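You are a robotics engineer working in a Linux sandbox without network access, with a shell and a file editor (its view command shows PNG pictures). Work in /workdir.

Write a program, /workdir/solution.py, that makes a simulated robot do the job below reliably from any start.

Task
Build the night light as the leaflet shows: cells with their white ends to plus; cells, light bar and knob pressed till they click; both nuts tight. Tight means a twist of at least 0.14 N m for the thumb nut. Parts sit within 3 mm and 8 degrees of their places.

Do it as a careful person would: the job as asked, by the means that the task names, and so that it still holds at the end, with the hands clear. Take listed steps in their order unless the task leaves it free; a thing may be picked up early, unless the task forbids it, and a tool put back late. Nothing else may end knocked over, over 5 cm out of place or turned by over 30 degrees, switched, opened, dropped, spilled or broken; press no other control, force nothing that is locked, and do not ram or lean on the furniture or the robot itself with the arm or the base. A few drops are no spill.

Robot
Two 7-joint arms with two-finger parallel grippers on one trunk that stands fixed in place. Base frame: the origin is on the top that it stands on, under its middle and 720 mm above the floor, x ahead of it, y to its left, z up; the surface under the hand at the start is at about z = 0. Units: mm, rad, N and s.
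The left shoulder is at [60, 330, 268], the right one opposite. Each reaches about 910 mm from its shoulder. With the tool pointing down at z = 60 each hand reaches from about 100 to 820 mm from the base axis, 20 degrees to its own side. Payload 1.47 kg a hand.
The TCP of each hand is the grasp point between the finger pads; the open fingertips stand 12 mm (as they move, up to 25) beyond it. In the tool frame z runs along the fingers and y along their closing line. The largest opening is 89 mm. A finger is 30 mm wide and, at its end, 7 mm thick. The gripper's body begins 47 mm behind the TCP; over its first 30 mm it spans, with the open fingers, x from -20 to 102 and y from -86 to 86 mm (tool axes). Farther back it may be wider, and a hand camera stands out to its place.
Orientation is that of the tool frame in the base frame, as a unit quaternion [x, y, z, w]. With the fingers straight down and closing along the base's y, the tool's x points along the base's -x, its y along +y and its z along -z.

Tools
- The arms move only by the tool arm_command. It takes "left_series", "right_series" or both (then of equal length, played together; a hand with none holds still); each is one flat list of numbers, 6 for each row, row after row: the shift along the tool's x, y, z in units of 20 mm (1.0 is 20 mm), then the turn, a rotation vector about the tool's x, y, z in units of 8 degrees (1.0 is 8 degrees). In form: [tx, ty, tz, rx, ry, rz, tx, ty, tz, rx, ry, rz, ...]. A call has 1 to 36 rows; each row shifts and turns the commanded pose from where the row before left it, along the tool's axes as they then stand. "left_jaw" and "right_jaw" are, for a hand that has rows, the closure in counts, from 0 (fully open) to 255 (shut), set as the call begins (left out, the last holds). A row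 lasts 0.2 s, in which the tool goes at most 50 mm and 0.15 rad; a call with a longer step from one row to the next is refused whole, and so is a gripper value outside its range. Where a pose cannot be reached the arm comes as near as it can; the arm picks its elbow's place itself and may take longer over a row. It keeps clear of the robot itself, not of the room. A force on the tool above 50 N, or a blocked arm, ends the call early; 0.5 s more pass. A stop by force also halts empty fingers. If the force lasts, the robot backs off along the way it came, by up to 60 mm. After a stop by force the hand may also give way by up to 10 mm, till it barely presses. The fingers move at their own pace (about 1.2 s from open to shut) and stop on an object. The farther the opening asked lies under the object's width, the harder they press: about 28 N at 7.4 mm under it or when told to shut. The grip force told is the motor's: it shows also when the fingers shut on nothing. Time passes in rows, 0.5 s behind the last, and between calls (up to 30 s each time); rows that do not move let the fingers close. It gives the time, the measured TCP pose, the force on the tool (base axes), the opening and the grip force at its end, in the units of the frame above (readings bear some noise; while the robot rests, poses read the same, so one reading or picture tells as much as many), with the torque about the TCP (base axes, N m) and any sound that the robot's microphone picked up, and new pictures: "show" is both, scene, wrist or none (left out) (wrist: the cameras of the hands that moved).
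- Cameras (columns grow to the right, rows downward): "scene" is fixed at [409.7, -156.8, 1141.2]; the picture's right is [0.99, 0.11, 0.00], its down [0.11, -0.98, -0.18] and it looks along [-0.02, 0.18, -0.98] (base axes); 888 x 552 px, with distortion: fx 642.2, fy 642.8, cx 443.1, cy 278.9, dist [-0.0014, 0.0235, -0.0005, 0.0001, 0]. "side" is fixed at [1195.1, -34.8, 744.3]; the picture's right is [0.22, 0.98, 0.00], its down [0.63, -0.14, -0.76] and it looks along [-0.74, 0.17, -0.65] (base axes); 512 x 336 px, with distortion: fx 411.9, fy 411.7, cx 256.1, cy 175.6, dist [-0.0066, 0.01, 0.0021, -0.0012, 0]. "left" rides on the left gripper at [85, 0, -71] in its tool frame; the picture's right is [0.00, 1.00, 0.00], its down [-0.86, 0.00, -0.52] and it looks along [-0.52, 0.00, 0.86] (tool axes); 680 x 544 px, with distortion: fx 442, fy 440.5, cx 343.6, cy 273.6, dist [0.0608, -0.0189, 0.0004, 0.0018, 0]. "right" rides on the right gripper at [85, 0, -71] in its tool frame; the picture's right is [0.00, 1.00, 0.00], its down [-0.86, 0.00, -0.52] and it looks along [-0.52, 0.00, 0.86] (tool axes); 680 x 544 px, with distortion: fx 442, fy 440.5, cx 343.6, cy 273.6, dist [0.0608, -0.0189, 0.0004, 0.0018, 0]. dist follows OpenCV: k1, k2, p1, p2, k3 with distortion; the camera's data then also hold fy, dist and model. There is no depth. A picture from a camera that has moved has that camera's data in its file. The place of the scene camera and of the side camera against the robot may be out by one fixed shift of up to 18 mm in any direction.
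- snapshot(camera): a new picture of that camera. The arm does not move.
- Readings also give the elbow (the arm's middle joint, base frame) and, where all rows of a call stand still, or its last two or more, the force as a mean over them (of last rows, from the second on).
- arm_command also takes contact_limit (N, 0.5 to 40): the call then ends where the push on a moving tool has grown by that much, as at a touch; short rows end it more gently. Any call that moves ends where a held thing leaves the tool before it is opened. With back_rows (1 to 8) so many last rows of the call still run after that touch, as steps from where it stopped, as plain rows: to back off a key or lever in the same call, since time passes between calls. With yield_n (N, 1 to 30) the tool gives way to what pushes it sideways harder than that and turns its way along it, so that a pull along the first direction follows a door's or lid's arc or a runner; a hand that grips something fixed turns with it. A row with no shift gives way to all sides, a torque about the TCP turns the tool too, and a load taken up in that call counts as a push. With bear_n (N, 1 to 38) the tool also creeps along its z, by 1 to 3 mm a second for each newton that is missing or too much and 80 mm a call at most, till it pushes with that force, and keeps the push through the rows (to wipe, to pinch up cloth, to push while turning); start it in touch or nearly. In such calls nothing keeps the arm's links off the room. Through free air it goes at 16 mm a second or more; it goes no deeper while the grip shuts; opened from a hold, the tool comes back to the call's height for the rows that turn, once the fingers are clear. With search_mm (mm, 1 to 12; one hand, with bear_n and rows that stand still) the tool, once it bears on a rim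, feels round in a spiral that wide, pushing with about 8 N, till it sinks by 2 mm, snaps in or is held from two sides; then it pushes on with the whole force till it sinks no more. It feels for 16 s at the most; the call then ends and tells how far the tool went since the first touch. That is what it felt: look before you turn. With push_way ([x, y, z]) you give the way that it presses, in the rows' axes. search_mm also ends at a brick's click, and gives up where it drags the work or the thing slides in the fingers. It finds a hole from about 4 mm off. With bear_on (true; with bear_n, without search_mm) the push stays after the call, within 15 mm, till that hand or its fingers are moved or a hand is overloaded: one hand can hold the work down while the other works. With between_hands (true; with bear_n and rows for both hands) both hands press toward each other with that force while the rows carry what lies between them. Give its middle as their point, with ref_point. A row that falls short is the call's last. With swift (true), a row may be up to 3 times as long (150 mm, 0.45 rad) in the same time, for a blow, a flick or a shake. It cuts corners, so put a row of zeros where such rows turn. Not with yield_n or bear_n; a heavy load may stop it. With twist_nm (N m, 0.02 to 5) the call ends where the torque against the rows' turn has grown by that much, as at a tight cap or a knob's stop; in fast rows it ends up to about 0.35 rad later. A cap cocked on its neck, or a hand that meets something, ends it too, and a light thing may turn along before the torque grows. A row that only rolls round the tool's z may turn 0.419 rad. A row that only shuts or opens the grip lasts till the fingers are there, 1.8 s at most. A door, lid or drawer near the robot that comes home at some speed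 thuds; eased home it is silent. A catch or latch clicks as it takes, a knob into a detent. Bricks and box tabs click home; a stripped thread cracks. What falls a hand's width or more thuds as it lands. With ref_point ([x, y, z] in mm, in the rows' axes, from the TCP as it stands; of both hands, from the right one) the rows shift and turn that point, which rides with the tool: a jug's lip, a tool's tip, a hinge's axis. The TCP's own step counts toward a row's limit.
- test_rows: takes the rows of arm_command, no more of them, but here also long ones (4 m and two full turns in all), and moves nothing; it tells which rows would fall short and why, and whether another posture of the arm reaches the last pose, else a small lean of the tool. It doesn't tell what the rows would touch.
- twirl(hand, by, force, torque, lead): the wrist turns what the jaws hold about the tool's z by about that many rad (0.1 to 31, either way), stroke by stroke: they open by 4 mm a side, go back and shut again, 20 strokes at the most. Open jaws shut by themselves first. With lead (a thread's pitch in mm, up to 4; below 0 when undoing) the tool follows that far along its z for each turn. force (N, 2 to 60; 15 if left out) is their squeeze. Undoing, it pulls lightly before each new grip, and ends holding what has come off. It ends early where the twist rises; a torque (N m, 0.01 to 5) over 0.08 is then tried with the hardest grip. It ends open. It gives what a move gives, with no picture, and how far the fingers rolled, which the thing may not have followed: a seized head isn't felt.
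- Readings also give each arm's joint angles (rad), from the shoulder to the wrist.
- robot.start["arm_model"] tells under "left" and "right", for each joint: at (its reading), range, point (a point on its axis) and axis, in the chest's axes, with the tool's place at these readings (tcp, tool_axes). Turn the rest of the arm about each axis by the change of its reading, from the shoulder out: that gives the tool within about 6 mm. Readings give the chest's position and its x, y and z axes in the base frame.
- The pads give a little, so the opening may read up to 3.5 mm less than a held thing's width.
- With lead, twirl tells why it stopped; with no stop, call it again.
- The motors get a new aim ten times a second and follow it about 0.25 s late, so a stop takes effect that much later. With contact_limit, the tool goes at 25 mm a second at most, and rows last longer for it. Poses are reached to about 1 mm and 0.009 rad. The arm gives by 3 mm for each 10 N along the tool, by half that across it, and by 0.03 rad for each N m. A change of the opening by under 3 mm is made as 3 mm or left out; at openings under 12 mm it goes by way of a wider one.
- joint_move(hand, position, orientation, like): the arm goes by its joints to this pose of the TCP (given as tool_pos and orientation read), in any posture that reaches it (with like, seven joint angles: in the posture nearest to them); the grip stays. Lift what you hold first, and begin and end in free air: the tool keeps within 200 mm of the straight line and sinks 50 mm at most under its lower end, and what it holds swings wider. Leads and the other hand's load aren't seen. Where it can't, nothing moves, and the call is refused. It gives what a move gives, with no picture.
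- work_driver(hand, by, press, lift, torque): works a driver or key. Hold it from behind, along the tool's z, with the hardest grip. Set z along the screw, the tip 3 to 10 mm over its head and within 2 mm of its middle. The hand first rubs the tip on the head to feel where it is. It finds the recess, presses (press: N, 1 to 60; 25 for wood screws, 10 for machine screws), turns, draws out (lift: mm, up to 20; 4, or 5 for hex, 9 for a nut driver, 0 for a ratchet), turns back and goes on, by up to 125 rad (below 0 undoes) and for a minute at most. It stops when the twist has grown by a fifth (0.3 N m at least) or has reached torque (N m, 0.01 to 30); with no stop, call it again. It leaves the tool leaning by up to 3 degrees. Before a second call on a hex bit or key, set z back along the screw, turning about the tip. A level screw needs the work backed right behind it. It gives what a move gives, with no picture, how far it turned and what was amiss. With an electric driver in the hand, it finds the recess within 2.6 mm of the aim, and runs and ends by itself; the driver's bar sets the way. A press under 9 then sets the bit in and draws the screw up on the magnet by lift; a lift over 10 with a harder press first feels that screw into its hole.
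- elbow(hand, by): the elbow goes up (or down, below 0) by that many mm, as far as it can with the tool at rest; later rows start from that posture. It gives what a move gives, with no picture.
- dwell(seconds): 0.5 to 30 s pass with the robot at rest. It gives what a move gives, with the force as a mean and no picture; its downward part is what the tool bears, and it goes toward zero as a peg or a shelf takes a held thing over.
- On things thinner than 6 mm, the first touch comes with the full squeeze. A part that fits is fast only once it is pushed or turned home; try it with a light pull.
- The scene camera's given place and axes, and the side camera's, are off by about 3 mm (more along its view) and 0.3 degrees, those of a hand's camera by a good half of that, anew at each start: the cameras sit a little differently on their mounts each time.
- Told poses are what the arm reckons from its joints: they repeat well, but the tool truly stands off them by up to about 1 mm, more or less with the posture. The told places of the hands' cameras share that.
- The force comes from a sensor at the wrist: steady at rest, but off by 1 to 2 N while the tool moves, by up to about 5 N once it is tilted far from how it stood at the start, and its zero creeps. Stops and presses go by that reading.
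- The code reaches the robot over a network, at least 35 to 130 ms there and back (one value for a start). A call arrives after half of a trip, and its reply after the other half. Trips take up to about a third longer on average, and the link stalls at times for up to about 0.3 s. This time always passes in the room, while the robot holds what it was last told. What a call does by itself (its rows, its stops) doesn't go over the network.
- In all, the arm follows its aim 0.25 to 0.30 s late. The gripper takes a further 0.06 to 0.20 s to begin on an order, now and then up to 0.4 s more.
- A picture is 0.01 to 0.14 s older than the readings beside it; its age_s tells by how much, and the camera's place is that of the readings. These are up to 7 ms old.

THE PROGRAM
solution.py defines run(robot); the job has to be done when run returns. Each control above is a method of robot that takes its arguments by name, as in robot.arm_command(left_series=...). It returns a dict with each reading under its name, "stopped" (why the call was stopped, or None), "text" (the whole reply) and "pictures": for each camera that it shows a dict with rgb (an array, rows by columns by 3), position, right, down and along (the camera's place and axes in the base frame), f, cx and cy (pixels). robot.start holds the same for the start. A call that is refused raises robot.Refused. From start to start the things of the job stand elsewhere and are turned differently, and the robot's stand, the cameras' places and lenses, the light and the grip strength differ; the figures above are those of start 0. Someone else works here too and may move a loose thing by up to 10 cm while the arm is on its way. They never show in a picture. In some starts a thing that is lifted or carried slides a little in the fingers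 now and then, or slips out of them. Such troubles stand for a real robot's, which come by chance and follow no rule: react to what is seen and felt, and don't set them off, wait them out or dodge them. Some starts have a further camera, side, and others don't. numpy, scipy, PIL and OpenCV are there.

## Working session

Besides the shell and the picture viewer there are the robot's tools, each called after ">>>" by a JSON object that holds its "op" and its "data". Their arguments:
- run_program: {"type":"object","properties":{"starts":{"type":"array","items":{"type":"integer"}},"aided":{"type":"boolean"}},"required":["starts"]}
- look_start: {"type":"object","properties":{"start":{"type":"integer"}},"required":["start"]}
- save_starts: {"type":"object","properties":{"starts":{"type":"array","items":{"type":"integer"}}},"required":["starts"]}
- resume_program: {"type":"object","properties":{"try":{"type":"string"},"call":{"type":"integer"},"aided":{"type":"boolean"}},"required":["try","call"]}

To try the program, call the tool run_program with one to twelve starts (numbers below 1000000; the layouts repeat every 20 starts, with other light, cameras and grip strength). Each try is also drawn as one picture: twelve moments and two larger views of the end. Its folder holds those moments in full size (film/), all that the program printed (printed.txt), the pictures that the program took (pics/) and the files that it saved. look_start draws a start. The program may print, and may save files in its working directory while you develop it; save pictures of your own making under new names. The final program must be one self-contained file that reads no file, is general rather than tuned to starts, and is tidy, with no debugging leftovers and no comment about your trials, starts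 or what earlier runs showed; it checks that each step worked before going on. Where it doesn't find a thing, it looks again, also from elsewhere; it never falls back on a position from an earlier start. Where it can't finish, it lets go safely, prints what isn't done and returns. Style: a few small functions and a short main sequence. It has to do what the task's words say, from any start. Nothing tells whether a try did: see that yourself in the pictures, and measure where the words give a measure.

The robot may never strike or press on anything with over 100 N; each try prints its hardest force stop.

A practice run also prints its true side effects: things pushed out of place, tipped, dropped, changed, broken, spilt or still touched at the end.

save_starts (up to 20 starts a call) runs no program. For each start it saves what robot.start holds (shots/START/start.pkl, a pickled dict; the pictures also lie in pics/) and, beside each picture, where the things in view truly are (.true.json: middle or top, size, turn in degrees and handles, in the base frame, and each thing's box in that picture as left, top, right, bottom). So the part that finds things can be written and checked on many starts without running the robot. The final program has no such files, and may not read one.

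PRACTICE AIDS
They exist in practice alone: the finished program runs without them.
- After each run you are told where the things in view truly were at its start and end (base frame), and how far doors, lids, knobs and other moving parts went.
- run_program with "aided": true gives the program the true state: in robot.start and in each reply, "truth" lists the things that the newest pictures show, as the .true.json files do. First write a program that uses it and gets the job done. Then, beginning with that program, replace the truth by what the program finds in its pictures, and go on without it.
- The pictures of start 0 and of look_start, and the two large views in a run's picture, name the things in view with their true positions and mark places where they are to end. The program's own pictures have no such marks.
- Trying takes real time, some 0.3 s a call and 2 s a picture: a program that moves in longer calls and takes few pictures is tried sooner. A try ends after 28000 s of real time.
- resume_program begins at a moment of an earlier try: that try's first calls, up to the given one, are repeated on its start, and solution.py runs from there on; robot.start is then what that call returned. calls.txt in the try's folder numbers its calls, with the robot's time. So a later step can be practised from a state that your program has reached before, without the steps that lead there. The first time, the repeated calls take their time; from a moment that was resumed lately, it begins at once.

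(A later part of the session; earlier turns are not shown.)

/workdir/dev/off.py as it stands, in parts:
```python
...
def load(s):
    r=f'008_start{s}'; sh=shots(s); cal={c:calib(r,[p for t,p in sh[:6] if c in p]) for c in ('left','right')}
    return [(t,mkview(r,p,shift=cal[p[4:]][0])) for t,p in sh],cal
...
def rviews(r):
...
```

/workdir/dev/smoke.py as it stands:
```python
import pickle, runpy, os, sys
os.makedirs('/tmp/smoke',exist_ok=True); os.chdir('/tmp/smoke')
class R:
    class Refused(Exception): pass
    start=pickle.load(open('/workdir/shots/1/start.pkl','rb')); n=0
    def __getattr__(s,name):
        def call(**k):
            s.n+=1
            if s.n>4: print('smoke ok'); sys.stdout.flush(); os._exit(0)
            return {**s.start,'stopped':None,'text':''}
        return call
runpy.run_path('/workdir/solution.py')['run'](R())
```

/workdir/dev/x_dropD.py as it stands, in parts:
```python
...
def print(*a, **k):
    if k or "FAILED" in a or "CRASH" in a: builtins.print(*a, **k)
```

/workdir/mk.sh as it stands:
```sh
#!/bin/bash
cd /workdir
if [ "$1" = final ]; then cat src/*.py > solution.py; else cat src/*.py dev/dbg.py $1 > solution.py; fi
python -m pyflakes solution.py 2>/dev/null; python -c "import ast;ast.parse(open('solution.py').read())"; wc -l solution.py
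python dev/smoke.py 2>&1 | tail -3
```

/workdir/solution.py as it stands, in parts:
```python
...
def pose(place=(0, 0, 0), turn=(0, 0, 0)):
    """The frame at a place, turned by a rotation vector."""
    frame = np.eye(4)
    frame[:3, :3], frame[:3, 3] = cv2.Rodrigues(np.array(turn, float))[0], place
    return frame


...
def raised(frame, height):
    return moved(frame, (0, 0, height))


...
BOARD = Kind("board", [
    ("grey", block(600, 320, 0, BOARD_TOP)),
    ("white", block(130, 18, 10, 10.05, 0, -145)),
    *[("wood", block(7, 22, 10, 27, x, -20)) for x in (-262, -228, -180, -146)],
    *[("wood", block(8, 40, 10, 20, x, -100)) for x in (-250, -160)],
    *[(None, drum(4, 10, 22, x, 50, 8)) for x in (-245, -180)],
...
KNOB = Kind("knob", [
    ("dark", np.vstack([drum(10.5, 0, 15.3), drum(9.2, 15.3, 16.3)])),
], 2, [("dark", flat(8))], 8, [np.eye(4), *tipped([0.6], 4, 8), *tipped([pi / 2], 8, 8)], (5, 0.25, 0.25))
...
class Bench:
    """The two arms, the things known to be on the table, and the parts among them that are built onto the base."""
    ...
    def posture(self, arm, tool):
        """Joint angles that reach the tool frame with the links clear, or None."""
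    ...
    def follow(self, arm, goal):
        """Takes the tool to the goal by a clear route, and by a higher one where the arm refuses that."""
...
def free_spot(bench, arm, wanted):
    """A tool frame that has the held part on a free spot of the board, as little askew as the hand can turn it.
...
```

>>> {"op": "run_program", "data": {"starts": [434,454,474,494,514,534,554,574], "aided": true}}

```text
start 434: the program ran to its end; ended at 249 s after 124 calls; force stops 0; side effects: none; picture: runs/049_start434/film.png
truly, at the start (base frame, mm): slotted cover middle [331.0, 57.0, 29.0], turned 63.0 degrees; forest panel middle [626.0, 88.0, 38.0], turned 45.0 degrees; mountain panel middle [566.0, 148.0, 52.0], turned 45.0 degrees; sun panel middle [505.0, 210.0, 68.0], turned 45.0 degrees; battery cell middle [183.0, -212.0, 12.0], turned 25.0 degrees; battery cell middle [148.0, -199.0, 7.0], turned -4.0 degrees; light bar middle [396.0, -183.0, 17.0], turned -63.0 degrees; thumb nut middle [209.0, -131.0, 29.0], turned 45.0 degrees; thumb nut middle [255.0, -85.0, 29.0], turned 45.0 degrees; dimmer knob middle [101.0, -63.0, 11.0], turned -136.0 degrees; night light base middle [438.0, -14.0, 39.0], turned 45.0 degrees; night light kit board middle [417.0, 7.0, 14.0], turned 45.0 degrees; night light leaflet middle [294.0, 316.0, 133.0], turned 51.0 degrees
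truly, at the end (base frame, mm): slotted cover middle [331.0, 57.0, 29.0], turned 63.0 degrees; forest panel middle [626.0, 88.0, 38.0], turned 45.0 degrees; mountain panel middle [566.0, 148.0, 52.0], turned 45.0 degrees; sun panel middle [505.0, 210.0, 68.0], turned 45.0 degrees; battery cell middle [183.0, -212.0, 12.0], turned 25.0 degrees; battery cell middle [148.0, -199.0, 7.0], turned -4.0 degrees; light bar middle [396.0, -182.0, 17.0], turned -63.0 degrees; thumb nut middle [209.0, -131.0, 29.0], turned 45.0 degrees; thumb nut middle [255.0, -85.0, 29.0], turned 45.0 degrees; dimmer knob middle [459.0, -35.0, 31.0], turned 179.0 degrees; night light leaflet middle [294.0, 316.0, 133.0], turned 51.0 degrees

start 454: the program ran to its end; ended at 255 s after 131 calls; force stops 0; side effects: none; picture: runs/049_start454/film.png
truly, at the start (base frame, mm): slotted cover middle [331.0, 57.0, 29.0], turned 63.0 degrees; forest panel middle [626.0, 88.0, 38.0], turned 45.0 degrees; mountain panel middle [566.0, 148.0, 52.0], turned 45.0 degrees; sun panel middle [505.0, 210.0, 68.0], turned 45.0 degrees; battery cell middle [183.0, -212.0, 12.0], turned 25.0 degrees; battery cell middle [148.0, -199.0, 7.0], turned -4.0 degrees; light bar middle [396.0, -183.0, 17.0], turned -63.0 degrees; thumb nut middle [209.0, -131.0, 29.0], turned 45.0 degrees; thumb nut middle [255.0, -85.0, 29.0], turned 45.0 degrees; dimmer knob middle [101.0, -63.0, 11.0], turned -136.0 degrees; night light base middle [438.0, -14.0, 39.0], turned 45.0 degrees; night light kit board middle [417.0, 7.0, 14.0], turned 45.0 degrees; night light leaflet middle [294.0, 316.0, 133.0], turned 51.0 degrees
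truly, at the end (base frame, mm): slotted cover middle [331.0, 57.0, 29.0], turned 63.0 degrees; forest panel middle [626.0, 88.0, 38.0], turned 45.0 degrees; mountain panel middle [566.0, 148.0, 52.0], turned 45.0 degrees; sun panel middle [505.0, 210.0, 68.0], turned 45.0 degrees; battery cell middle [183.0, -212.0, 12.0], turned 25.0 degrees; battery cell middle [148.0, -199.0, 7.0], turned -4.0 degrees; light bar middle [396.0, -182.0, 17.0], turned -63.0 degrees; thumb nut middle [209.0, -131.0, 29.0], turned 45.0 degrees; thumb nut middle [255.0, -85.0, 29.0], turned 45.0 degrees; dimmer knob middle [459.0, -35.0, 31.0], turned -98.0 degrees; night light leaflet middle [294.0, 316.0, 133.0], turned 51.0 degrees

start 474: the program ran to its end; ended at 221 s after 108 calls; force stops 0; side effects: none; picture: runs/049_start474/film.png
truly, at the start (base frame, mm): slotted cover middle [331.0, 57.0, 29.0], turned 63.0 degrees; forest panel middle [626.0, 88.0, 38.0], turned 45.0 degrees; mountain panel middle [566.0, 148.0, 52.0], turned 45.0 degrees; sun panel middle [505.0, 210.0, 68.0], turned 45.0 degrees; battery cell middle [183.0, -212.0, 12.0], turned 25.0 degrees; battery cell middle [148.0, -199.0, 7.0], turned -4.0 degrees; light bar middle [396.0, -183.0, 17.0], turned -63.0 degrees; thumb nut middle [209.0, -131.0, 29.0], turned 45.0 degrees; thumb nut middle [255.0, -85.0, 29.0], turned 45.0 degrees; dimmer knob middle [101.0, -63.0, 11.0], turned -136.0 degrees; night light base middle [438.0, -14.0, 39.0], turned 45.0 degrees; night light kit board middle [417.0, 7.0, 14.0], turned 45.0 degrees; night light leaflet middle [294.0, 316.0, 133.0], turned 51.0 degrees
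truly, at the end (base frame, mm): slotted cover middle [331.0, 57.0, 29.0], turned 63.0 degrees; forest panel middle [626.0, 88.0, 38.0], turned 45.0 degrees; mountain panel middle [566.0, 148.0, 52.0], turned 45.0 degrees; sun panel middle [505.0, 210.0, 68.0], turned 45.0 degrees; battery cell middle [183.0, -212.0, 12.0], turned 25.0 degrees; battery cell middle [148.0, -199.0, 7.0], turned -4.0 degrees; light bar middle [396.0, -183.0, 17.0], turned -62.0 degrees; thumb nut middle [209.0, -131.0, 29.0], turned 45.0 degrees; thumb nut middle [255.0, -85.0, 29.0], turned 45.0 degrees; dimmer knob middle [459.0, -35.0, 31.0], turned -155.0 degrees; night light leaflet middle [294.0, 316.0, 133.0], turned 51.0 degrees

start 494: the program ran to its end; ended at 207 s after 105 calls; force stops 0; side effects: none; picture: runs/049_start494/film.png
truly, at the start (base frame, mm): slotted cover middle [331.0, 57.0, 29.0], turned 63.0 degrees; forest panel middle [626.0, 88.0, 38.0], turned 45.0 degrees; mountain panel middle [566.0, 148.0, 52.0], turned 45.0 degrees; sun panel middle [505.0, 210.0, 68.0], turned 45.0 degrees; battery cell middle [183.0, -212.0, 12.0], turned 25.0 degrees; battery cell middle [148.0, -199.0, 7.0], turned -4.0 degrees; light bar middle [396.0, -183.0, 17.0], turned -63.0 degrees; thumb nut middle [209.0, -131.0, 29.0], turned 45.0 degrees; thumb nut middle [255.0, -85.0, 29.0], turned 45.0 degrees; dimmer knob middle [101.0, -63.0, 11.0], turned -136.0 degrees; night light kit board middle [417.0, 7.0, 14.0], turned 45.0 degrees; night light base middle [438.0, -14.0, 39.0], turned 45.0 degrees; night light leaflet middle [294.0, 316.0, 133.0], turned 51.0 degrees
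truly, at the end (base frame, mm): slotted cover middle [331.0, 57.0, 29.0], turned 63.0 degrees; forest panel middle [626.0, 88.0, 38.0], turned 45.0 degrees; mountain panel middle [566.0, 148.0, 52.0], turned 45.0 degrees; sun panel middle [505.0, 210.0, 68.0], turned 45.0 degrees; battery cell middle [183.0, -212.0, 12.0], turned 25.0 degrees; battery cell middle [148.0, -199.0, 7.0], turned -4.0 degrees; light bar middle [396.0, -183.0, 17.0], turned -62.0 degrees; thumb nut middle [209.0, -131.0, 29.0], turned 45.0 degrees; thumb nut middle [255.0, -85.0, 29.0], turned 45.0 degrees; dimmer knob middle [460.0, -35.0, 31.0], turned 173.0 degrees; night light leaflet middle [294.0, 316.0, 133.0], turned 51.0 degrees

start 514: the program ran to its end; ended at 247 s after 128 calls; force stops 0; side effects: none; picture: runs/049_start514/film.png
truly, at the start (base frame, mm): slotted cover middle [331.0, 57.0, 29.0], turned 63.0 degrees; forest panel middle [626.0, 88.0, 38.0], turned 45.0 degrees; mountain panel middle [566.0, 148.0, 52.0], turned 45.0 degrees; sun panel middle [505.0, 210.0, 68.0], turned 45.0 degrees; battery cell middle [183.0, -212.0, 12.0], turned 25.0 degrees; battery cell middle [148.0, -199.0, 7.0], turned -4.0 degrees; light bar middle [396.0, -183.0, 17.0], turned -63.0 degrees; thumb nut middle [209.0, -131.0, 29.0], turned 45.0 degrees; thumb nut middle [255.0, -85.0, 29.0], turned 45.0 degrees; dimmer knob middle [101.0, -63.0, 11.0], turned -136.0 degrees; night light base middle [438.0, -14.0, 39.0], turned 45.0 degrees; night light kit board middle [417.0, 7.0, 14.0], turned 45.0 degrees; night light leaflet middle [294.0, 316.0, 133.0], turned 51.0 degrees
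truly, at the end (base frame, mm): slotted cover middle [331.0, 57.0, 29.0], turned 63.0 degrees; forest panel middle [626.0, 88.0, 38.0], turned 45.0 degrees; mountain panel middle [566.0, 148.0, 52.0], turned 45.0 degrees; sun panel middle [505.0, 210.0, 68.0], turned 45.0 degrees; battery cell middle [183.0, -212.0, 12.0], turned 25.0 degrees; battery cell middle [148.0, -199.0, 7.0], turned -4.0 degrees; light bar middle [397.0, -182.0, 17.0], turned -63.0 degrees; thumb nut middle [209.0, -131.0, 29.0], turned 45.0 degrees; thumb nut middle [255.0, -85.0, 29.0], turned 45.0 degrees; dimmer knob middle [459.0, -35.0, 31.0], turned -100.0 degrees; night light leaflet middle [294.0, 316.0, 133.0], turned 51.0 degrees

start 534: the program ran to its end; ended at 209 s after 105 calls; force stops 0; side effects: none; picture: runs/049_start534/film.png
truly, at the start (base frame, mm): slotted cover middle [331.0, 57.0, 29.0], turned 63.0 degrees; forest panel middle [626.0, 88.0, 38.0], turned 45.0 degrees; mountain panel middle [566.0, 148.0, 52.0], turned 45.0 degrees; sun panel middle [505.0, 210.0, 68.0], turned 45.0 degrees; battery cell middle [183.0, -212.0, 12.0], turned 25.0 degrees; battery cell middle [148.0, -199.0, 7.0], turned -4.0 degrees; light bar middle [396.0, -183.0, 17.0], turned -63.0 degrees; thumb nut middle [209.0, -131.0, 29.0], turned 45.0 degrees; thumb nut middle [255.0, -85.0, 29.0], turned 45.0 degrees; dimmer knob middle [101.0, -63.0, 11.0], turned -136.0 degrees; night light leaflet middle [294.0, 316.0, 133.0], turned 51.0 degrees; night light base middle [438.0, -14.0, 39.0], turned 45.0 degrees
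truly, at the end (base frame, mm): slotted cover middle [331.0, 57.0, 29.0], turned 63.0 degrees; forest panel middle [626.0, 88.0, 38.0], turned 45.0 degrees; mountain panel middle [566.0, 148.0, 52.0], turned 45.0 degrees; sun panel middle [505.0, 210.0, 68.0], turned 45.0 degrees; battery cell middle [183.0, -212.0, 12.0], turned 25.0 degrees; battery cell middle [148.0, -199.0, 7.0], turned -4.0 degrees; light bar middle [396.0, -183.0, 17.0], turned -62.0 degrees; thumb nut middle [209.0, -131.0, 29.0], turned 45.0 degrees; thumb nut middle [255.0, -85.0, 29.0], turned 45.0 degrees; dimmer knob middle [459.0, -36.0, 31.0], turned 149.0 degrees; night light leaflet middle [294.0, 316.0, 133.0], turned 51.0 degrees

start 554: the program ran to its end; ended at 256 s after 130 calls; force stops 0; side effects: none; picture: runs/049_start554/film.png
truly, at the start (base frame, mm): slotted cover middle [331.0, 57.0, 29.0], turned 63.0 degrees; forest panel middle [626.0, 88.0, 38.0], turned 45.0 degrees; mountain panel middle [566.0, 148.0, 52.0], turned 45.0 degrees; sun panel middle [505.0, 210.0, 68.0], turned 45.0 degrees; battery cell middle [183.0, -212.0, 12.0], turned 25.0 degrees; battery cell middle [148.0, -199.0, 7.0], turned -4.0 degrees; light bar middle [396.0, -183.0, 17.0], turned -63.0 degrees; thumb nut middle [209.0, -131.0, 29.0], turned 45.0 degrees; thumb nut middle [255.0, -85.0, 29.0], turned 45.0 degrees; dimmer knob middle [101.0, -63.0, 11.0], turned -136.0 degrees; night light leaflet middle [294.0, 316.0, 133.0], turned 51.0 degrees; night light base middle [438.0, -14.0, 39.0], turned 45.0 degrees
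truly, at the end (base frame, mm): slotted cover middle [331.0, 57.0, 29.0], turned 63.0 degrees; forest panel middle [626.0, 88.0, 38.0], turned 45.0 degrees; mountain panel middle [566.0, 148.0, 52.0], turned 45.0 degrees; sun panel middle [505.0, 210.0, 68.0], turned 45.0 degrees; battery cell middle [183.0, -212.0, 12.0], turned 25.0 degrees; battery cell middle [148.0, -199.0, 7.0], turned -4.0 degrees; light bar middle [397.0, -182.0, 17.0], turned -63.0 degrees; thumb nut middle [209.0, -131.0, 29.0], turned 45.0 degrees; thumb nut middle [255.0, -85.0, 29.0], turned 45.0 degrees; dimmer knob middle [459.0, -35.0, 31.0], turned 178.0 degrees; night light leaflet middle [294.0, 316.0, 133.0], turned 51.0 degrees

start 574: the program ran to its end; ended at 258 s after 124 calls; force stops 0; side effects: none; picture: runs/049_start574/film.png
truly, at the start (base frame, mm): slotted cover middle [331.0, 57.0, 29.0], turned 63.0 degrees; forest panel middle [626.0, 88.0, 38.0], turned 45.0 degrees; mountain panel middle [566.0, 148.0, 52.0], turned 45.0 degrees; sun panel middle [505.0, 210.0, 68.0], turned 45.0 degrees; battery cell middle [183.0, -212.0, 12.0], turned 25.0 degrees; battery cell middle [148.0, -199.0, 7.0], turned -4.0 degrees; light bar middle [396.0, -183.0, 17.0], turned -63.0 degrees; thumb nut middle [209.0, -131.0, 29.0], turned 45.0 degrees; thumb nut middle [255.0, -85.0, 29.0], turned 45.0 degrees; dimmer knob middle [101.0, -63.0, 11.0], turned -136.0 degrees; night light base middle [438.0, -14.0, 39.0], turned 45.0 degrees; night light kit board middle [417.0, 7.0, 14.0], turned 45.0 degrees; night light leaflet middle [294.0, 316.0, 133.0], turned 51.0 degrees
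truly, at the end (base frame, mm): slotted cover middle [331.0, 57.0, 29.0], turned 63.0 degrees; forest panel middle [626.0, 88.0, 38.0], turned 45.0 degrees; mountain panel middle [566.0, 148.0, 52.0], turned 45.0 degrees; sun panel middle [505.0, 210.0, 68.0], turned 45.0 degrees; battery cell middle [183.0, -212.0, 12.0], turned 25.0 degrees; battery cell middle [148.0, -199.0, 7.0], turned -4.0 degrees; light bar middle [396.0, -182.0, 17.0], turned -63.0 degrees; thumb nut middle [209.0, -131.0, 29.0], turned 45.0 degrees; thumb nut middle [255.0, -85.0, 29.0], turned 45.0 degrees; dimmer knob middle [459.0, -35.0, 31.0], turned -176.0 degrees; night light leaflet middle [294.0, 316.0, 133.0], turned 51.0 degrees
```

```bash
cd /workdir; grep -h -A4 "REFUSED" runs/049_start*/log.txt | cut -c1-200; grep -c "REFUSED" runs/049_start*/log.txt; grep "TROUBLE" runs/049_start*/log.txt; grep -h "plan knob detour [0-9]" runs/049_start*/log.txt | cut -c1-130
```

```text
#76 164s REFUSED joint_move it found no way there; nothing moved
#77 174s     >> left hand out of reach, approached as far as the arm can: row 1 (row 1: the arm would meet the other arm; short by 6.0 mm and 0.0 rad)
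#79 177s    go l [217 -38 97] q [1.1 -0.0 0.1 2.5 -0.0 0.7 1.7] links 45 (8 cpu)
#82 182s    go l [217 -37 97] q [1.1 -0.0 0.1 2.5 0.0 0.7 0.1] links 45
#83 183s   refit board n2 0.84 [418.6 7.4 13.0] yaw 45.0 lean 0.0 | d [1.6 0.4 -1.0] yaw 45 tilt 0
--
#75 170s REFUSED joint_move it found no way there; nothing moved
#76 179s     >> left hand out of reach, approached as far as the arm can: row 1 (row 1: the arm would meet the other arm; short by 9.0 mm and 0.0 rad)
#78 182s    go l [216 -39 93] q [1.1 -0.0 0.1 2.5 0.0 0.7 1.7] links 45 (8 cpu)
#81 187s    go l [216 -38 93] q [1.1 -0.0 0.1 2.5 0.0 0.7 0.1] links 45
#82 188s   refit board n2 0.87 [418.2 8.4 12.7] yaw 45.0 lean 0.0 | d [1.2 1.4 -1.3] yaw 45 tilt 0
runs/049_start434/log.txt:1
runs/049_start454/log.txt:0
runs/049_start474/log.txt:0
runs/049_start494/log.txt:0
runs/049_start514/log.txt:0
runs/049_start534/log.txt:0
runs/049_start554/log.txt:0
runs/049_start574/log.txt:1
#33 84s plan knob detour 16.9 left gap 34 grip [-22.7 -0.0 6.4] z [0.91 0.00 0.42] tool z [-0.32 0.32 -0.89]
#33 84s plan knob detour 16.9 left gap 34 grip [-22.7 -0.0 6.4] z [0.91 0.00 0.42] tool z [-0.32 0.32 -0.89]
#60 131s plan knob detour 2.8 left gap 34 grip [-21.3 0.0 12.0] z [0.93 -0.00 -0.36] tool z [0.34 -0.02 -0.94]
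#60 131s plan knob detour 2.8 left gap 34 grip [-21.3 0.0 12.0] z [0.93 -0.00 -0.36] tool z [0.34 -0.02 -0.94]
#30 79s plan knob detour 16.6 left gap 34 grip [-22.7 -0.0 6.4] z [0.91 0.00 0.42] tool z [-0.29 0.31 -0.91]
#30 79s plan knob detour 16.6 left gap 34 grip [-22.7 -0.0 6.4] z [0.91 0.00 0.42] tool z [-0.29 0.31 -0.91]
#60 134s plan knob detour 2.6 left gap 34 grip [-19.8 0.0 15.7] z [0.93 -0.00 -0.36] tool z [0.34 0.00 -0.94]
#60 134s plan knob detour 2.6 left gap 34 grip [-19.8 0.0 15.7] z [0.93 -0.00 -0.36] tool z [0.34 0.00 -0.94]
#32 89s plan knob detour 15.5 right gap 34 grip [-22.5 0.0 11.0] z [0.97 0.00 0.23] tool z [-0.31 -0.04 -0.95]
#32 89s plan knob detour 15.5 right gap 34 grip [-22.5 0.0 11.0] z [0.97 0.00 0.23] tool z [-0.31 -0.04 -0.95]
#31 83s plan knob detour 15.7 right gap 34 grip [-22.5 0.0 11.0] z [0.97 0.00 0.23] tool z [-0.32 -0.03 -0.95]
#31 83s plan knob detour 15.7 right gap 34 grip [-22.5 0.0 11.0] z [0.97 0.00 0.23] tool z [-0.32 -0.03 -0.95]
#32 82s plan knob detour 16.5 left gap 34 grip [-22.7 -0.0 6.4] z [0.91 0.00 0.42] tool z [-0.28 0.32 -0.91]
#32 82s plan knob detour 16.5 left gap 34 grip [-22.7 -0.0 6.4] z [0.91 0.00 0.42] tool z [-0.28 0.32 -0.91]
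#59 132s plan knob detour 2.6 left gap 34 grip [-19.8 0.0 15.7] z [0.93 -0.00 -0.36] tool z [0.30 -0.16 -0.94]
#59 132s plan knob detour 2.6 left gap 34 grip [-19.8 0.0 15.7] z [0.93 -0.00 -0.36] tool z [0.30 -0.16 -0.94]
#32 81s plan knob detour 15.9 right gap 34 grip [-22.5 0.0 11.0] z [0.97 0.00 0.23] tool z [-0.32 -0.02 -0.95]
#32 81s plan knob detour 15.9 right gap 34 grip [-22.5 0.0 11.0] z [0.97 0.00 0.23] tool z [-0.32 -0.02 -0.95]
#31 81s plan knob detour 16.5 left gap 34 grip [-22.7 -0.0 6.4] z [0.91 0.00 0.42] tool z [-0.28 0.31 -0.91]
#31 81s plan knob detour 16.5 left gap 34 grip [-22.7 -0.0 6.4] z [0.91 0.00 0.42] tool z [-0.28 0.31 -0.91]
#60 134s plan knob detour 2.4 left gap 34 grip [-19.8 0.0 15.7] z [0.93 -0.00 -0.36] tool z [0.33 0.01 -0.94]
#60 134s plan knob detour 2.4 left gap 34 grip [-19.8 0.0 15.7] z [0.93 -0.00 -0.36] tool z [0.33 0.01 -0.94]
#32 87s plan knob detour 17.0 left gap 34 grip [-22.7 -0.0 6.4] z [0.91 0.00 0.42] tool z [-0.32 0.32 -0.89]
#32 87s plan knob detour 17.0 left gap 34 grip [-22.7 -0.0 6.4] z [0.91 0.00 0.42] tool z [-0.32 0.32 -0.89]
#58 136s plan knob detour 2.4 left gap 34 grip [-19.8 0.0 15.7] z [0.93 -0.00 -0.36] tool z [0.32 -0.02 -0.95]
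#58 136s plan knob detour 2.4 left gap 34 grip [-19.8 0.0 15.7] z [0.93 -0.00 -0.36] tool z [0.32 -0.02 -0.95]
```

```bash
cd /workdir/dev; cat > e9.py <<'EOF'
from cases import *
class R:
    class Refused(Exception): pass
    start=pickle.load(open('/workdir/shots/14/start.pkl','rb')); refuse=0; log=[]
    def joint_move(s,hand,position,orientation,like):
        a=[a for a in B.arms if a.side==hand][0]
        if abs(np.array(like)-a.joints).max()>0.6 and s.refuse: s.refuse-=1; print('  refused',np.round(position)); raise s.Refused()
        print('  move',np.round(position),np.round(like,1))
        return {**s.start,'stopped':None,'text':'',hand+'_tool_pos':position,hand+'_orientation':orientation,hand+'_joint angles':like,hand+'_finger_gap':21.6}
V=rviews('047_start414'); v=[v for v in V if 676<v.call<682][-1]
r=R(); B=Bench(r); B.things=v.things; B.board=[t for t in v.things if t.kind is BOARD][0]; B.base=[t for t in v.things if t.kind.name=='base'][0]
right,left=B.arms; right.joints,right.tool=right.parked_joints,right.parking
knob=[t for t in v.things if t.kind is KNOB][0]
for n in (0,1,2,3):
    left.tool=left.aim=v.d['tool']; left.joints=B.posture(left,left.tool); left.gap=21.6
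    left.held=knob; left.grasp=inv(left.tool@pose((0,0,45)))@knob.frame; r.refuse=n; print('refusals',n)
    try: B.follow(left,raised(free_spot(B,left,knob),35)); print('  ok')
    except Trouble as t: print('  Trouble:',t)
EOF
python e9.py; cd ..; ./mk.sh final; grep -c "truth" solution.py; cp solution.py dev/final_050.py
```

```text
refusals 0
  move [114. -76. 100.] [ 1.3  0.2  0.   2.1  0.2  1.2 -2.7]
  move [223.  -0.  83.] [ 1.3  0.2 -0.   2.3 -0.4  1.1 -0.1]
  move [311.  30. 100.] [ 1.3  0.1 -0.1  2.4 -1.   1.1  2.5]
  move [311.  30.  79.] [ 1.3  0.2 -0.1  2.4 -1.   1.1  2.5]
  ok
refusals 1
  move [114. -76. 100.] [ 1.3  0.2  0.   2.1  0.2  1.2 -2.7]
  refused [223.  -0.  83.]
  move [114. -76. 200.] [ 1.3  0.1  0.   2.   0.2  1.4 -2.7]
  move [223.  -4. 180.] [ 1.3  0.  -0.   2.2 -0.3  1.3 -0.2]
  move [311.  30. 200.] [ 1.3 -0.1 -0.   2.4 -0.9  1.3  2.3]
  move [311.  30.  79.] [ 1.3  0.2 -0.1  2.4 -1.   1.1  2.5]
  ok
refusals 2
  move [114. -76. 100.] [ 1.3  0.2  0.   2.1  0.2  1.2 -2.7]
  refused [223.  -0.  83.]
  move [114. -76. 200.] [ 1.3  0.1  0.   2.   0.2  1.4 -2.7]
  refused [223.  -4. 180.]
  move [114. -76. 300.] [ 1.3  0.1 -0.   1.8  0.2  1.7 -2.7]
  move [222.  -9. 277.] [ 1.3 -0.1 -0.   2.  -0.3  1.6 -0.3]
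  move [311.  30. 300.] [ 1.3 -0.2 -0.   2.2 -0.8  1.5  2.1]
  move [311.  30.  79.] [ 1.3  0.2 -0.1  2.4 -1.   1.1  2.5]
  ok
refusals 3
  move [114. -76. 100.] [ 1.3  0.2  0.   2.1  0.2  1.2 -2.7]
  refused [223.  -0.  83.]
  move [114. -76. 200.] [ 1.3  0.1  0.   2.   0.2  1.4 -2.7]
  refused [223.  -4. 180.]
  move [114. -76. 300.] [ 1.3  0.1 -0.   1.8  0.2  1.7 -2.7]
  refused [222.  -9. 277.]
  Trouble: the arm found no way
1762 solution.py
smoke ok
0
```

>>> {"op": "run_program", "data": {"starts": [265,266,267,268,269,270,271,272,273,274,275,276], "aided": false}}

```text
start 265: the program ran to its end; ended at 1310 s after 755 calls; force stops 0; side effects: none; picture: runs/050_start265/film.png
truly, at the start (base frame, mm): slotted cover middle [367.0, 35.0, 29.0], turned 106.0 degrees; forest panel middle [580.0, 205.0, 38.0], turned 90.0 degrees; mountain panel middle [495.0, 205.0, 52.0], turned 90.0 degrees; sun panel middle [410.0, 205.0, 68.0], turned 90.0 degrees; battery cell middle [527.0, -338.0, 7.0], turned -25.0 degrees; battery cell middle [380.0, -164.0, 17.0], turned -35.0 degrees; light bar middle [535.0, -162.0, 19.0], turned -169.0 degrees; thumb nut middle [440.0, -245.0, 29.0], turned 90.0 degrees; thumb nut middle [440.0, -180.0, 29.0], turned 90.0 degrees; dimmer knob middle [663.0, -213.0, 11.0], turned -98.0 degrees; night light leaflet middle [181.0, -31.0, 133.0], turned 94.0 degrees; night light kit board middle [490.0, 0.0, 14.0], turned 90.0 degrees; night light base middle [520.0, 0.0, 39.0], turned 90.0 degrees
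truly, at the end (base frame, mm): slotted cover middle [500.0, 1.0, 39.0], turned 90.0 degrees; forest panel middle [515.0, 1.0, 77.0], turned 90.0 degrees; mountain panel middle [500.0, 1.0, 91.0], turned 90.0 degrees; sun panel middle [485.0, 1.0, 108.0], turned 90.0 degrees; battery cell middle [500.0, -29.0, 31.0], turned 90.0 degrees; battery cell middle [501.0, 30.0, 31.0], turned 90.0 degrees; light bar middle [501.0, 1.0, 40.0], turned 90.0 degrees; thumb nut middle [501.0, 85.0, 65.0], turned 76.0 degrees; thumb nut middle [500.0, -83.0, 65.0], turned 42.0 degrees; dimmer knob middle [549.0, 1.0, 31.0], turned -87.0 degrees
thumb nut tightened with 0.21 N m
thumb nut tightened with 0.25 N m
thumb nut tightened with 0.29 N m

start 266: the program ran to its end; ended at 1406 s after 782 calls; force stops 0; side effects: none; picture: runs/050_start266/film.png
truly, at the start (base frame, mm): slotted cover middle [385.0, 100.0, 29.0], turned 90.0 degrees; forest panel middle [580.0, 305.0, 38.0], turned 90.0 degrees; mountain panel middle [495.0, 305.0, 52.0], turned 90.0 degrees; sun panel middle [408.0, 305.0, 68.0], turned 90.0 degrees; battery cell middle [529.0, -153.0, 17.0], turned 86.0 degrees; battery cell middle [612.0, -181.0, 17.0], turned 10.0 degrees; light bar middle [590.0, -105.0, 20.0], turned 90.0 degrees; thumb nut middle [440.0, -145.0, 29.0], turned 90.0 degrees; thumb nut middle [440.0, -80.0, 29.0], turned 90.0 degrees; dimmer knob middle [440.0, -211.0, 8.0], turned -132.0 degrees; night light leaflet middle [196.0, 67.0, 133.0], turned 88.0 degrees; night light kit board middle [490.0, 100.0, 14.0], turned 90.0 degrees; night light base middle [520.0, 100.0, 39.0], turned 90.0 degrees
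truly, at the end (base frame, mm): slotted cover middle [498.0, 101.0, 39.0], turned 89.0 degrees; forest panel middle [513.0, 101.0, 77.0], turned 89.0 degrees; mountain panel middle [499.0, 101.0, 91.0], turned 89.0 degrees; sun panel middle [483.0, 101.0, 108.0], turned 89.0 degrees; battery cell middle [499.0, 130.0, 31.0], turned 89.0 degrees; battery cell middle [498.0, 71.0, 31.0], turned 89.0 degrees; light bar middle [499.0, 101.0, 40.0], turned 89.0 degrees; thumb nut middle [500.0, 185.0, 65.0], turned 83.0 degrees; thumb nut middle [497.0, 17.0, 65.0], turned 53.0 degrees; dimmer knob middle [547.0, 100.0, 31.0], turned -54.0 degrees
the cell is not where it was
thumb nut tightened with 0.24 N m
thumb nut tightened with 0.25 N m
thumb nut tightened with 0.20 N m

start 267: the program ran to its end; ended at 1255 s after 731 calls; force stops 0; side effects: none; picture: runs/050_start267/film.png
truly, at the start (base frame, mm): slotted cover middle [374.0, -31.0, 29.0], turned 68.0 degrees; forest panel middle [580.0, 205.0, 38.0], turned 90.0 degrees; mountain panel middle [495.0, 205.0, 52.0], turned 90.0 degrees; sun panel middle [408.0, 205.0, 68.0], turned 90.0 degrees; battery cell middle [468.0, -343.0, 7.0], turned -154.0 degrees; battery cell middle [365.0, -216.0, 17.0], turned -77.0 degrees; light bar middle [613.0, -155.0, 18.0], turned -86.0 degrees; thumb nut middle [440.0, -245.0, 29.0], turned 90.0 degrees; thumb nut middle [440.0, -180.0, 29.0], turned 90.0 degrees; dimmer knob middle [553.0, -208.0, 18.0], turned -80.0 degrees; night light leaflet middle [176.0, -37.0, 133.0], turned 89.0 degrees; night light kit board middle [490.0, 0.0, 14.0], turned 90.0 degrees; night light base middle [520.0, 0.0, 39.0], turned 90.0 degrees
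truly, at the end (base frame, mm): slotted cover middle [503.0, 2.0, 39.0], turned 89.0 degrees; forest panel middle [518.0, 1.0, 77.0], turned 88.0 degrees; mountain panel middle [503.0, 2.0, 91.0], turned 89.0 degrees; sun panel middle [488.0, 3.0, 108.0], turned 88.0 degrees; battery cell middle [502.0, -28.0, 31.0], turned 89.0 degrees; battery cell middle [503.0, 31.0, 31.0], turned 88.0 degrees; light bar middle [502.0, 2.0, 40.0], turned -91.0 degrees; thumb nut middle [500.0, -82.0, 65.0], turned 60.0 degrees; thumb nut middle [504.0, 86.0, 65.0], turned 67.0 degrees; dimmer knob middle [550.0, 1.0, 31.0], turned -92.0 degrees
thumb nut tightened with 0.24 N m
thumb nut tightened with 0.29 N m
thumb nut tightened with 0.25 N m

start 268: the program ran to its end; ended at 1373 s after 790 calls; force stops 0; side effects: none; picture: runs/050_start268/film.png
truly, at the start (base frame, mm): slotted cover middle [385.0, 100.0, 29.0], turned 90.0 degrees; forest panel middle [580.0, 305.0, 38.0], turned 90.0 degrees; mountain panel middle [495.0, 305.0, 52.0], turned 90.0 degrees; sun panel middle [409.0, 305.0, 68.0], turned 90.0 degrees; battery cell middle [527.0, -158.0, 17.0], turned 111.0 degrees; battery cell middle [352.0, -101.0, 17.0], turned 140.0 degrees; light bar middle [644.0, 115.0, 17.0], turned 93.0 degrees; thumb nut middle [440.0, -145.0, 29.0], turned 90.0 degrees; thumb nut middle [440.0, -80.0, 29.0], turned 90.0 degrees; dimmer knob middle [316.0, 193.0, 11.0], turned -91.0 degrees; night light kit board middle [490.0, 100.0, 14.0], turned 90.0 degrees; night light base middle [520.0, 100.0, 39.0], turned 90.0 degrees; night light leaflet middle [171.0, 5.0, 133.0], turned 92.0 degrees
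truly, at the end (base frame, mm): slotted cover middle [501.0, 101.0, 39.0], turned 89.0 degrees; forest panel middle [516.0, 101.0, 77.0], turned 89.0 degrees; mountain panel middle [501.0, 101.0, 91.0], turned 89.0 degrees; sun panel middle [486.0, 101.0, 108.0], turned 89.0 degrees; battery cell middle [500.0, 71.0, 31.0], turned 89.0 degrees; battery cell middle [501.0, 130.0, 31.0], turned 89.0 degrees; light bar middle [500.0, 101.0, 40.0], turned -91.0 degrees; thumb nut middle [502.0, 185.0, 65.0], turned 77.0 degrees; thumb nut middle [499.0, 17.0, 65.0], turned 54.0 degrees; dimmer knob middle [548.0, 100.0, 31.0], turned -107.0 degrees
thumb nut tightened with 0.31 N m
thumb nut tightened with 0.25 N m
thumb nut tightened with 0.21 N m

start 269: the program ran to its end; ended at 1248 s after 744 calls; force stops 0; side effects: none; picture: runs/050_start269/film.png
truly, at the start (base frame, mm): slotted cover middle [385.0, 0.0, 29.0], turned 90.0 degrees; forest panel middle [580.0, 205.0, 38.0], turned 90.0 degrees; mountain panel middle [495.0, 205.0, 52.0], turned 90.0 degrees; sun panel middle [408.0, 205.0, 68.0], turned 90.0 degrees; battery cell middle [479.0, -324.0, 7.0], turned -148.0 degrees; battery cell middle [381.0, -307.0, 15.0], turned 98.0 degrees; light bar middle [627.0, -160.0, 17.0], turned -78.0 degrees; thumb nut middle [440.0, -245.0, 29.0], turned 90.0 degrees; thumb nut middle [440.0, -180.0, 29.0], turned 90.0 degrees; dimmer knob middle [567.0, -272.0, 18.0], turned 157.0 degrees; night light leaflet middle [204.0, 33.0, 133.0], turned 87.0 degrees; night light kit board middle [490.0, 0.0, 14.0], turned 90.0 degrees; night light base middle [520.0, 0.0, 39.0], turned 90.0 degrees
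truly, at the end (base frame, mm): slotted cover middle [501.0, 2.0, 39.0], turned 89.0 degrees; forest panel middle [516.0, 1.0, 77.0], turned 89.0 degrees; mountain panel middle [501.0, 2.0, 91.0], turned 89.0 degrees; sun panel middle [486.0, 2.0, 108.0], turned 89.0 degrees; battery cell middle [501.0, -28.0, 31.0], turned 89.0 degrees; battery cell middle [502.0, 31.0, 31.0], turned 89.0 degrees; light bar middle [501.0, 2.0, 40.0], turned -91.0 degrees; thumb nut middle [500.0, -82.0, 65.0], turned 53.0 degrees; thumb nut middle [503.0, 86.0, 65.0], turned 61.0 degrees; dimmer knob middle [549.0, 2.0, 31.0], turned 83.0 degrees
thumb nut tightened with 0.24 N m
thumb nut tightened with 0.29 N m
thumb nut tightened with 0.23 N m

start 270: the program ran to its end; ended at 1276 s after 748 calls; force stops 0; side effects: none; picture: runs/050_start270/film.png
truly, at the start (base frame, mm): slotted cover middle [540.0, -64.0, 29.0], turned -126.0 degrees; forest panel middle [661.0, 124.0, 38.0], turned 45.0 degrees; mountain panel middle [601.0, 184.0, 52.0], turned 45.0 degrees; sun panel middle [540.0, 245.0, 68.0], turned 45.0 degrees; battery cell middle [256.0, -174.0, 17.0], turned 23.0 degrees; battery cell middle [323.0, 188.0, 7.0], turned 70.0 degrees; light bar middle [442.0, -169.0, 17.0], turned 145.0 degrees; thumb nut middle [244.0, -95.0, 29.0], turned 45.0 degrees; thumb nut middle [290.0, -49.0, 29.0], turned 45.0 degrees; dimmer knob middle [375.0, 34.0, 18.0], turned -96.0 degrees; night light kit board middle [453.0, 42.0, 14.0], turned 45.0 degrees; night light base middle [474.0, 21.0, 39.0], turned 45.0 degrees; night light leaflet middle [213.0, 234.0, 133.0], turned 47.0 degrees
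truly, at the end (base frame, mm): slotted cover middle [461.0, 37.0, 39.0], turned -135.0 degrees; forest panel middle [471.0, 26.0, 77.0], turned 45.0 degrees; mountain panel middle [461.0, 37.0, 91.0], turned 45.0 degrees; sun panel middle [450.0, 48.0, 108.0], turned 45.0 degrees; battery cell middle [481.0, 57.0, 31.0], turned 45.0 degrees; battery cell middle [439.0, 15.0, 31.0], turned 45.0 degrees; light bar middle [461.0, 36.0, 40.0], turned -135.0 degrees; thumb nut middle [401.0, -23.0, 65.0], turned 24.0 degrees; thumb nut middle [520.0, 96.0, 65.0], turned 30.0 degrees; dimmer knob middle [495.0, 2.0, 31.0], turned -94.0 degrees; night light leaflet middle [212.0, 234.0, 133.0], turned 47.0 degrees
thumb nut tightened with 0.25 N m
thumb nut tightened with 0.24 N m
thumb nut tightened with 0.26 N m

start 271: the program ran to its end; ended at 1325 s after 765 calls; force stops 0; side effects: none; picture: runs/050_start271/film.png
truly, at the start (base frame, mm): slotted cover middle [385.0, 100.0, 29.0], turned 90.0 degrees; forest panel middle [580.0, 305.0, 38.0], turned 90.0 degrees; mountain panel middle [495.0, 305.0, 52.0], turned 90.0 degrees; sun panel middle [408.0, 305.0, 68.0], turned 90.0 degrees; battery cell middle [488.0, -215.0, 7.0], turned 176.0 degrees; battery cell middle [573.0, -111.0, 17.0], turned -116.0 degrees; light bar middle [638.0, -187.0, 12.0], turned -178.0 degrees; thumb nut middle [440.0, -145.0, 29.0], turned 90.0 degrees; thumb nut middle [440.0, -80.0, 29.0], turned 90.0 degrees; dimmer knob middle [378.0, -215.0, 8.0], turned -162.0 degrees; night light base middle [520.0, 100.0, 39.0], turned 90.0 degrees; night light kit board middle [490.0, 100.0, 14.0], turned 90.0 degrees; night light leaflet middle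 [195.0, 58.0, 133.0], turned 91.0 degrees
truly, at the end (base frame, mm): slotted cover middle [502.0, 105.0, 39.0], turned 89.0 degrees; forest panel middle [517.0, 105.0, 77.0], turned 89.0 degrees; mountain panel middle [502.0, 105.0, 91.0], turned 89.0 degrees; sun panel middle [487.0, 105.0, 108.0], turned 89.0 degrees; battery cell middle [502.0, 74.0, 31.0], turned 89.0 degrees; battery cell middle [503.0, 133.0, 31.0], turned 89.0 degrees; light bar middle [503.0, 104.0, 40.0], turned -91.0 degrees; thumb nut middle [504.0, 188.0, 65.0], turned 77.0 degrees; thumb nut middle [501.0, 20.0, 65.0], turned 55.0 degrees; dimmer knob middle [551.0, 103.0, 31.0], turned -86.0 degrees
the cell is not where it was
thumb nut tightened with 0.24 N m
thumb nut tightened with 0.27 N m
thumb nut tightened with 0.29 N m

start 272: the program ran to its end; ended at 1509 s after 854 calls; force stops 0; side effects: none; picture: runs/050_start272/film.png
truly, at the start (base frame, mm): slotted cover middle [385.0, 100.0, 29.0], turned 90.0 degrees; forest panel middle [580.0, 305.0, 38.0], turned 90.0 degrees; mountain panel middle [495.0, 305.0, 52.0], turned 90.0 degrees; sun panel middle [409.0, 305.0, 68.0], turned 90.0 degrees; battery cell middle [472.0, -215.0, 7.0], turned -174.0 degrees; battery cell middle [691.0, -139.0, 7.0], turned -91.0 degrees; light bar middle [653.0, 120.0, 12.0], turned 54.0 degrees; thumb nut middle [440.0, -145.0, 29.0], turned 90.0 degrees; thumb nut middle [440.0, -80.0, 29.0], turned 90.0 degrees; dimmer knob middle [349.0, -108.0, 18.0], turned 125.0 degrees; night light base middle [520.0, 100.0, 39.0], turned 90.0 degrees; night light kit board middle [490.0, 100.0, 14.0], turned 90.0 degrees; night light leaflet middle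 [204.0, 47.0, 133.0], turned 89.0 degrees
truly, at the end (base frame, mm): slotted cover middle [503.0, 100.0, 39.0], turned 89.0 degrees; forest panel middle [518.0, 99.0, 77.0], turned 89.0 degrees; mountain panel middle [503.0, 100.0, 91.0], turned 90.0 degrees; sun panel middle [488.0, 100.0, 108.0], turned 89.0 degrees; battery cell middle [502.0, 129.0, 31.0], turned 90.0 degrees; battery cell middle [502.0, 70.0, 31.0], turned 90.0 degrees; light bar middle [502.0, 100.0, 40.0], turned -91.0 degrees; thumb nut middle [503.0, 184.0, 65.0], turned 78.0 degrees; thumb nut middle [501.0, 16.0, 65.0], turned 64.0 degrees; dimmer knob middle [550.0, 100.0, 31.0], turned 98.0 degrees
the cell slipped out of the fingers
thumb nut tightened with 0.25 N m
thumb nut tightened with 0.24 N m
thumb nut tightened with 0.24 N m
the knob slipped out of the fingers

start 273: the program ran to its end; ended at 1433 s after 828 calls; force stops 0; side effects: none; picture: runs/050_start273/film.png
truly, at the start (base frame, mm): slotted cover middle [343.0, 81.0, 29.0], turned 45.0 degrees; forest panel middle [626.0, 88.0, 38.0], turned 45.0 degrees; mountain panel middle [566.0, 148.0, 52.0], turned 45.0 degrees; sun panel middle [505.0, 210.0, 68.0], turned 45.0 degrees; battery cell middle [161.0, -218.0, 7.0], turned 79.0 degrees; battery cell middle [317.0, -152.0, 17.0], turned 2.0 degrees; light bar middle [506.0, -129.0, 12.0], turned 85.0 degrees; thumb nut middle [209.0, -131.0, 29.0], turned 45.0 degrees; thumb nut middle [255.0, -85.0, 29.0], turned 45.0 degrees; dimmer knob middle [313.0, -288.0, 18.0], turned -42.0 degrees; night light base middle [438.0, -14.0, 39.0], turned 45.0 degrees; night light kit board middle [417.0, 7.0, 14.0], turned 45.0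 degrees; night light leaflet middle [218.0, 236.0, 133.0], turned 51.0 degrees
truly, at the end (base frame, mm): slotted cover middle [420.0, -3.0, 39.0], turned 45.0 degrees; forest panel middle [430.0, -13.0, 77.0], turned 44.0 degrees; mountain panel middle [420.0, -3.0, 91.0], turned 45.0 degrees; sun panel middle [409.0, 8.0, 108.0], turned 45.0 degrees; battery cell middle [399.0, -24.0, 31.0], turned 45.0 degrees; battery cell middle [440.0, 18.0, 31.0], turned 45.0 degrees; light bar middle [420.0, -3.0, 40.0], turned 45.0 degrees; thumb nut middle [479.0, 56.0, 65.0], turned 47.0 degrees; thumb nut middle [360.0, -62.0, 65.0], turned -13.0 degrees; dimmer knob middle [454.0, -37.0, 31.0], turned -19.0 degrees; night light leaflet middle [218.0, 236.0, 133.0], turned 51.0 degrees
thumb nut tightened with 0.27 N m
thumb nut tightened with 0.19 N m
thumb nut tightened with 0.20 N m

start 274: the program ran to its end; ended at 1523 s after 904 calls; force stops 0; side effects: none; picture: runs/050_start274/film.png
truly, at the start (base frame, mm): slotted cover middle [331.0, 57.0, 29.0], turned 63.0 degrees; forest panel middle [626.0, 88.0, 38.0], turned 45.0 degrees; mountain panel middle [566.0, 148.0, 52.0], turned 45.0 degrees; sun panel middle [505.0, 210.0, 68.0], turned 45.0 degrees; battery cell middle [183.0, -212.0, 12.0], turned 25.0 degrees; battery cell middle [148.0, -199.0, 7.0], turned -4.0 degrees; light bar middle [396.0, -183.0, 17.0], turned -63.0 degrees; thumb nut middle [209.0, -131.0, 29.0], turned 45.0 degrees; thumb nut middle [255.0, -85.0, 29.0], turned 45.0 degrees; dimmer knob middle [101.0, -63.0, 11.0], turned -136.0 degrees; night light base middle [438.0, -14.0, 39.0], turned 45.0 degrees; night light kit board middle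 [417.0, 7.0, 14.0], turned 45.0 degrees; night light leaflet middle [294.0, 316.0, 133.0], turned 51.0 degrees
truly, at the end (base frame, mm): slotted cover middle [423.0, 0.0, 39.0], turned 45.0 degrees; forest panel middle [433.0, -11.0, 77.0], turned 45.0 degrees; mountain panel middle [423.0, 0.0, 91.0], turned 45.0 degrees; sun panel middle [412.0, 11.0, 108.0], turned 45.0 degrees; battery cell middle [444.0, 20.0, 31.0], turned 46.0 degrees; battery cell middle [402.0, -22.0, 31.0], turned 46.0 degrees; light bar middle [423.0, 0.0, 40.0], turned 46.0 degrees; thumb nut middle [364.0, -60.0, 65.0], turned 16.0 degrees; thumb nut middle [482.0, 60.0, 65.0], turned -118.0 degrees; dimmer knob middle [458.0, -34.0, 31.0], turned -36.0 degrees; night light leaflet middle [294.0, 316.0, 133.0], turned 51.0 degrees
thumb nut tightened with 0.24 N m
the thumb nut slipped out of the fingers
the arm was stopped on its way
thumb nut tightened with 0.25 N m
thumb nut tightened with 0.25 N m
the knob slipped out of the fingers
the mountain panel slipped out of the fingers

start 275: the program ran to its end; ended at 1433 s after 802 calls; force stops 0; side effects: none; picture: runs/050_start275/film.png
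truly, at the start (base frame, mm): slotted cover middle [356.0, 98.0, 29.0], turned 75.0 degrees; forest panel middle [626.0, 88.0, 38.0], turned 45.0 degrees; mountain panel middle [566.0, 148.0, 52.0], turned 45.0 degrees; sun panel middle [505.0, 210.0, 68.0], turned 45.0 degrees; battery cell middle [200.0, -216.0, 14.0], turned -149.0 degrees; battery cell middle [441.0, -225.0, 12.0], turned -25.0 degrees; light bar middle [282.0, -294.0, 7.0], turned -44.0 degrees; thumb nut middle [209.0, -131.0, 29.0], turned 45.0 degrees; thumb nut middle [255.0, -85.0, 29.0], turned 45.0 degrees; dimmer knob middle [209.0, 38.0, 13.0], turned -39.0 degrees; night light kit board middle [417.0, 7.0, 14.0], turned 45.0 degrees; night light base middle [438.0, -14.0, 39.0], turned 45.0 degrees; night light leaflet middle [218.0, 235.0, 133.0], turned 46.0 degrees
truly, at the end (base frame, mm): slotted cover middle [424.0, 0.0, 39.0], turned 44.0 degrees; forest panel middle [435.0, -10.0, 77.0], turned 44.0 degrees; mountain panel middle [425.0, 1.0, 91.0], turned 44.0 degrees; sun panel middle [414.0, 11.0, 108.0], turned 44.0 degrees; battery cell middle [446.0, 20.0, 31.0], turned 45.0 degrees; battery cell middle [404.0, -21.0, 31.0], turned 44.0 degrees; light bar middle [425.0, 0.0, 40.0], turned 45.0 degrees; thumb nut middle [365.0, -59.0, 65.0], turned 24.0 degrees; thumb nut middle [485.0, 59.0, 65.0], turned 30.0 degrees; dimmer knob middle [459.0, -34.0, 31.0], turned 32.0 degrees; night light leaflet middle [218.0, 235.0, 133.0], turned 46.0 degrees
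thumb nut tightened with 0.30 N m
thumb nut tightened with 0.26 N m
thumb nut tightened with 0.23 N m

start 276: the program ran to its end; ended at 1361 s after 809 calls; force stops 0; side effects: none; picture: runs/050_start276/film.png
truly, at the start (base frame, mm): slotted cover middle [325.0, 99.0, 29.0], turned -126.0 degrees; forest panel middle [661.0, 124.0, 38.0], turned 45.0 degrees; mountain panel middle [601.0, 184.0, 52.0], turned 45.0 degrees; sun panel middle [540.0, 245.0, 68.0], turned 45.0 degrees; battery cell middle [193.0, -170.0, 7.0], turned -106.0 degrees; battery cell middle [610.0, 95.0, 17.0], turned -48.0 degrees; light bar middle [342.0, -199.0, 20.0], turned -112.0 degrees; thumb nut middle [244.0, -95.0, 29.0], turned 45.0 degrees; thumb nut middle [290.0, -49.0, 29.0], turned 45.0 degrees; dimmer knob middle [276.0, -122.0, 18.0], turned 124.0 degrees; night light leaflet middle [279.0, 298.0, 133.0], turned 46.0 degrees; night light kit board middle [453.0, 42.0, 14.0], turned 45.0 degrees; night light base middle [474.0, 21.0, 39.0], turned 45.0 degrees
truly, at the end (base frame, mm): slotted cover middle [462.0, 35.0, 39.0], turned -136.0 degrees; forest panel middle [473.0, 24.0, 77.0], turned 44.0 degrees; mountain panel middle [462.0, 35.0, 91.0], turned 44.0 degrees; sun panel middle [452.0, 46.0, 108.0], turned 44.0 degrees; battery cell middle [440.0, 13.0, 31.0], turned 44.0 degrees; battery cell middle [482.0, 55.0, 31.0], turned 44.0 degrees; light bar middle [462.0, 34.0, 40.0], turned 44.0 degrees; thumb nut middle [402.0, -24.0, 65.0], turned 11.0 degrees; thumb nut middle [522.0, 93.0, 65.0], turned 28.0 degrees; dimmer knob middle [495.0, 0.0, 31.0], turned 123.0 degrees; night light leaflet middle [279.0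, 298.0, 133.0], turned 46.0 degrees
thumb nut tightened with 0.26 N m
thumb nut tightened with 0.25 N m
thumb nut tightened with 0.25 N m
```

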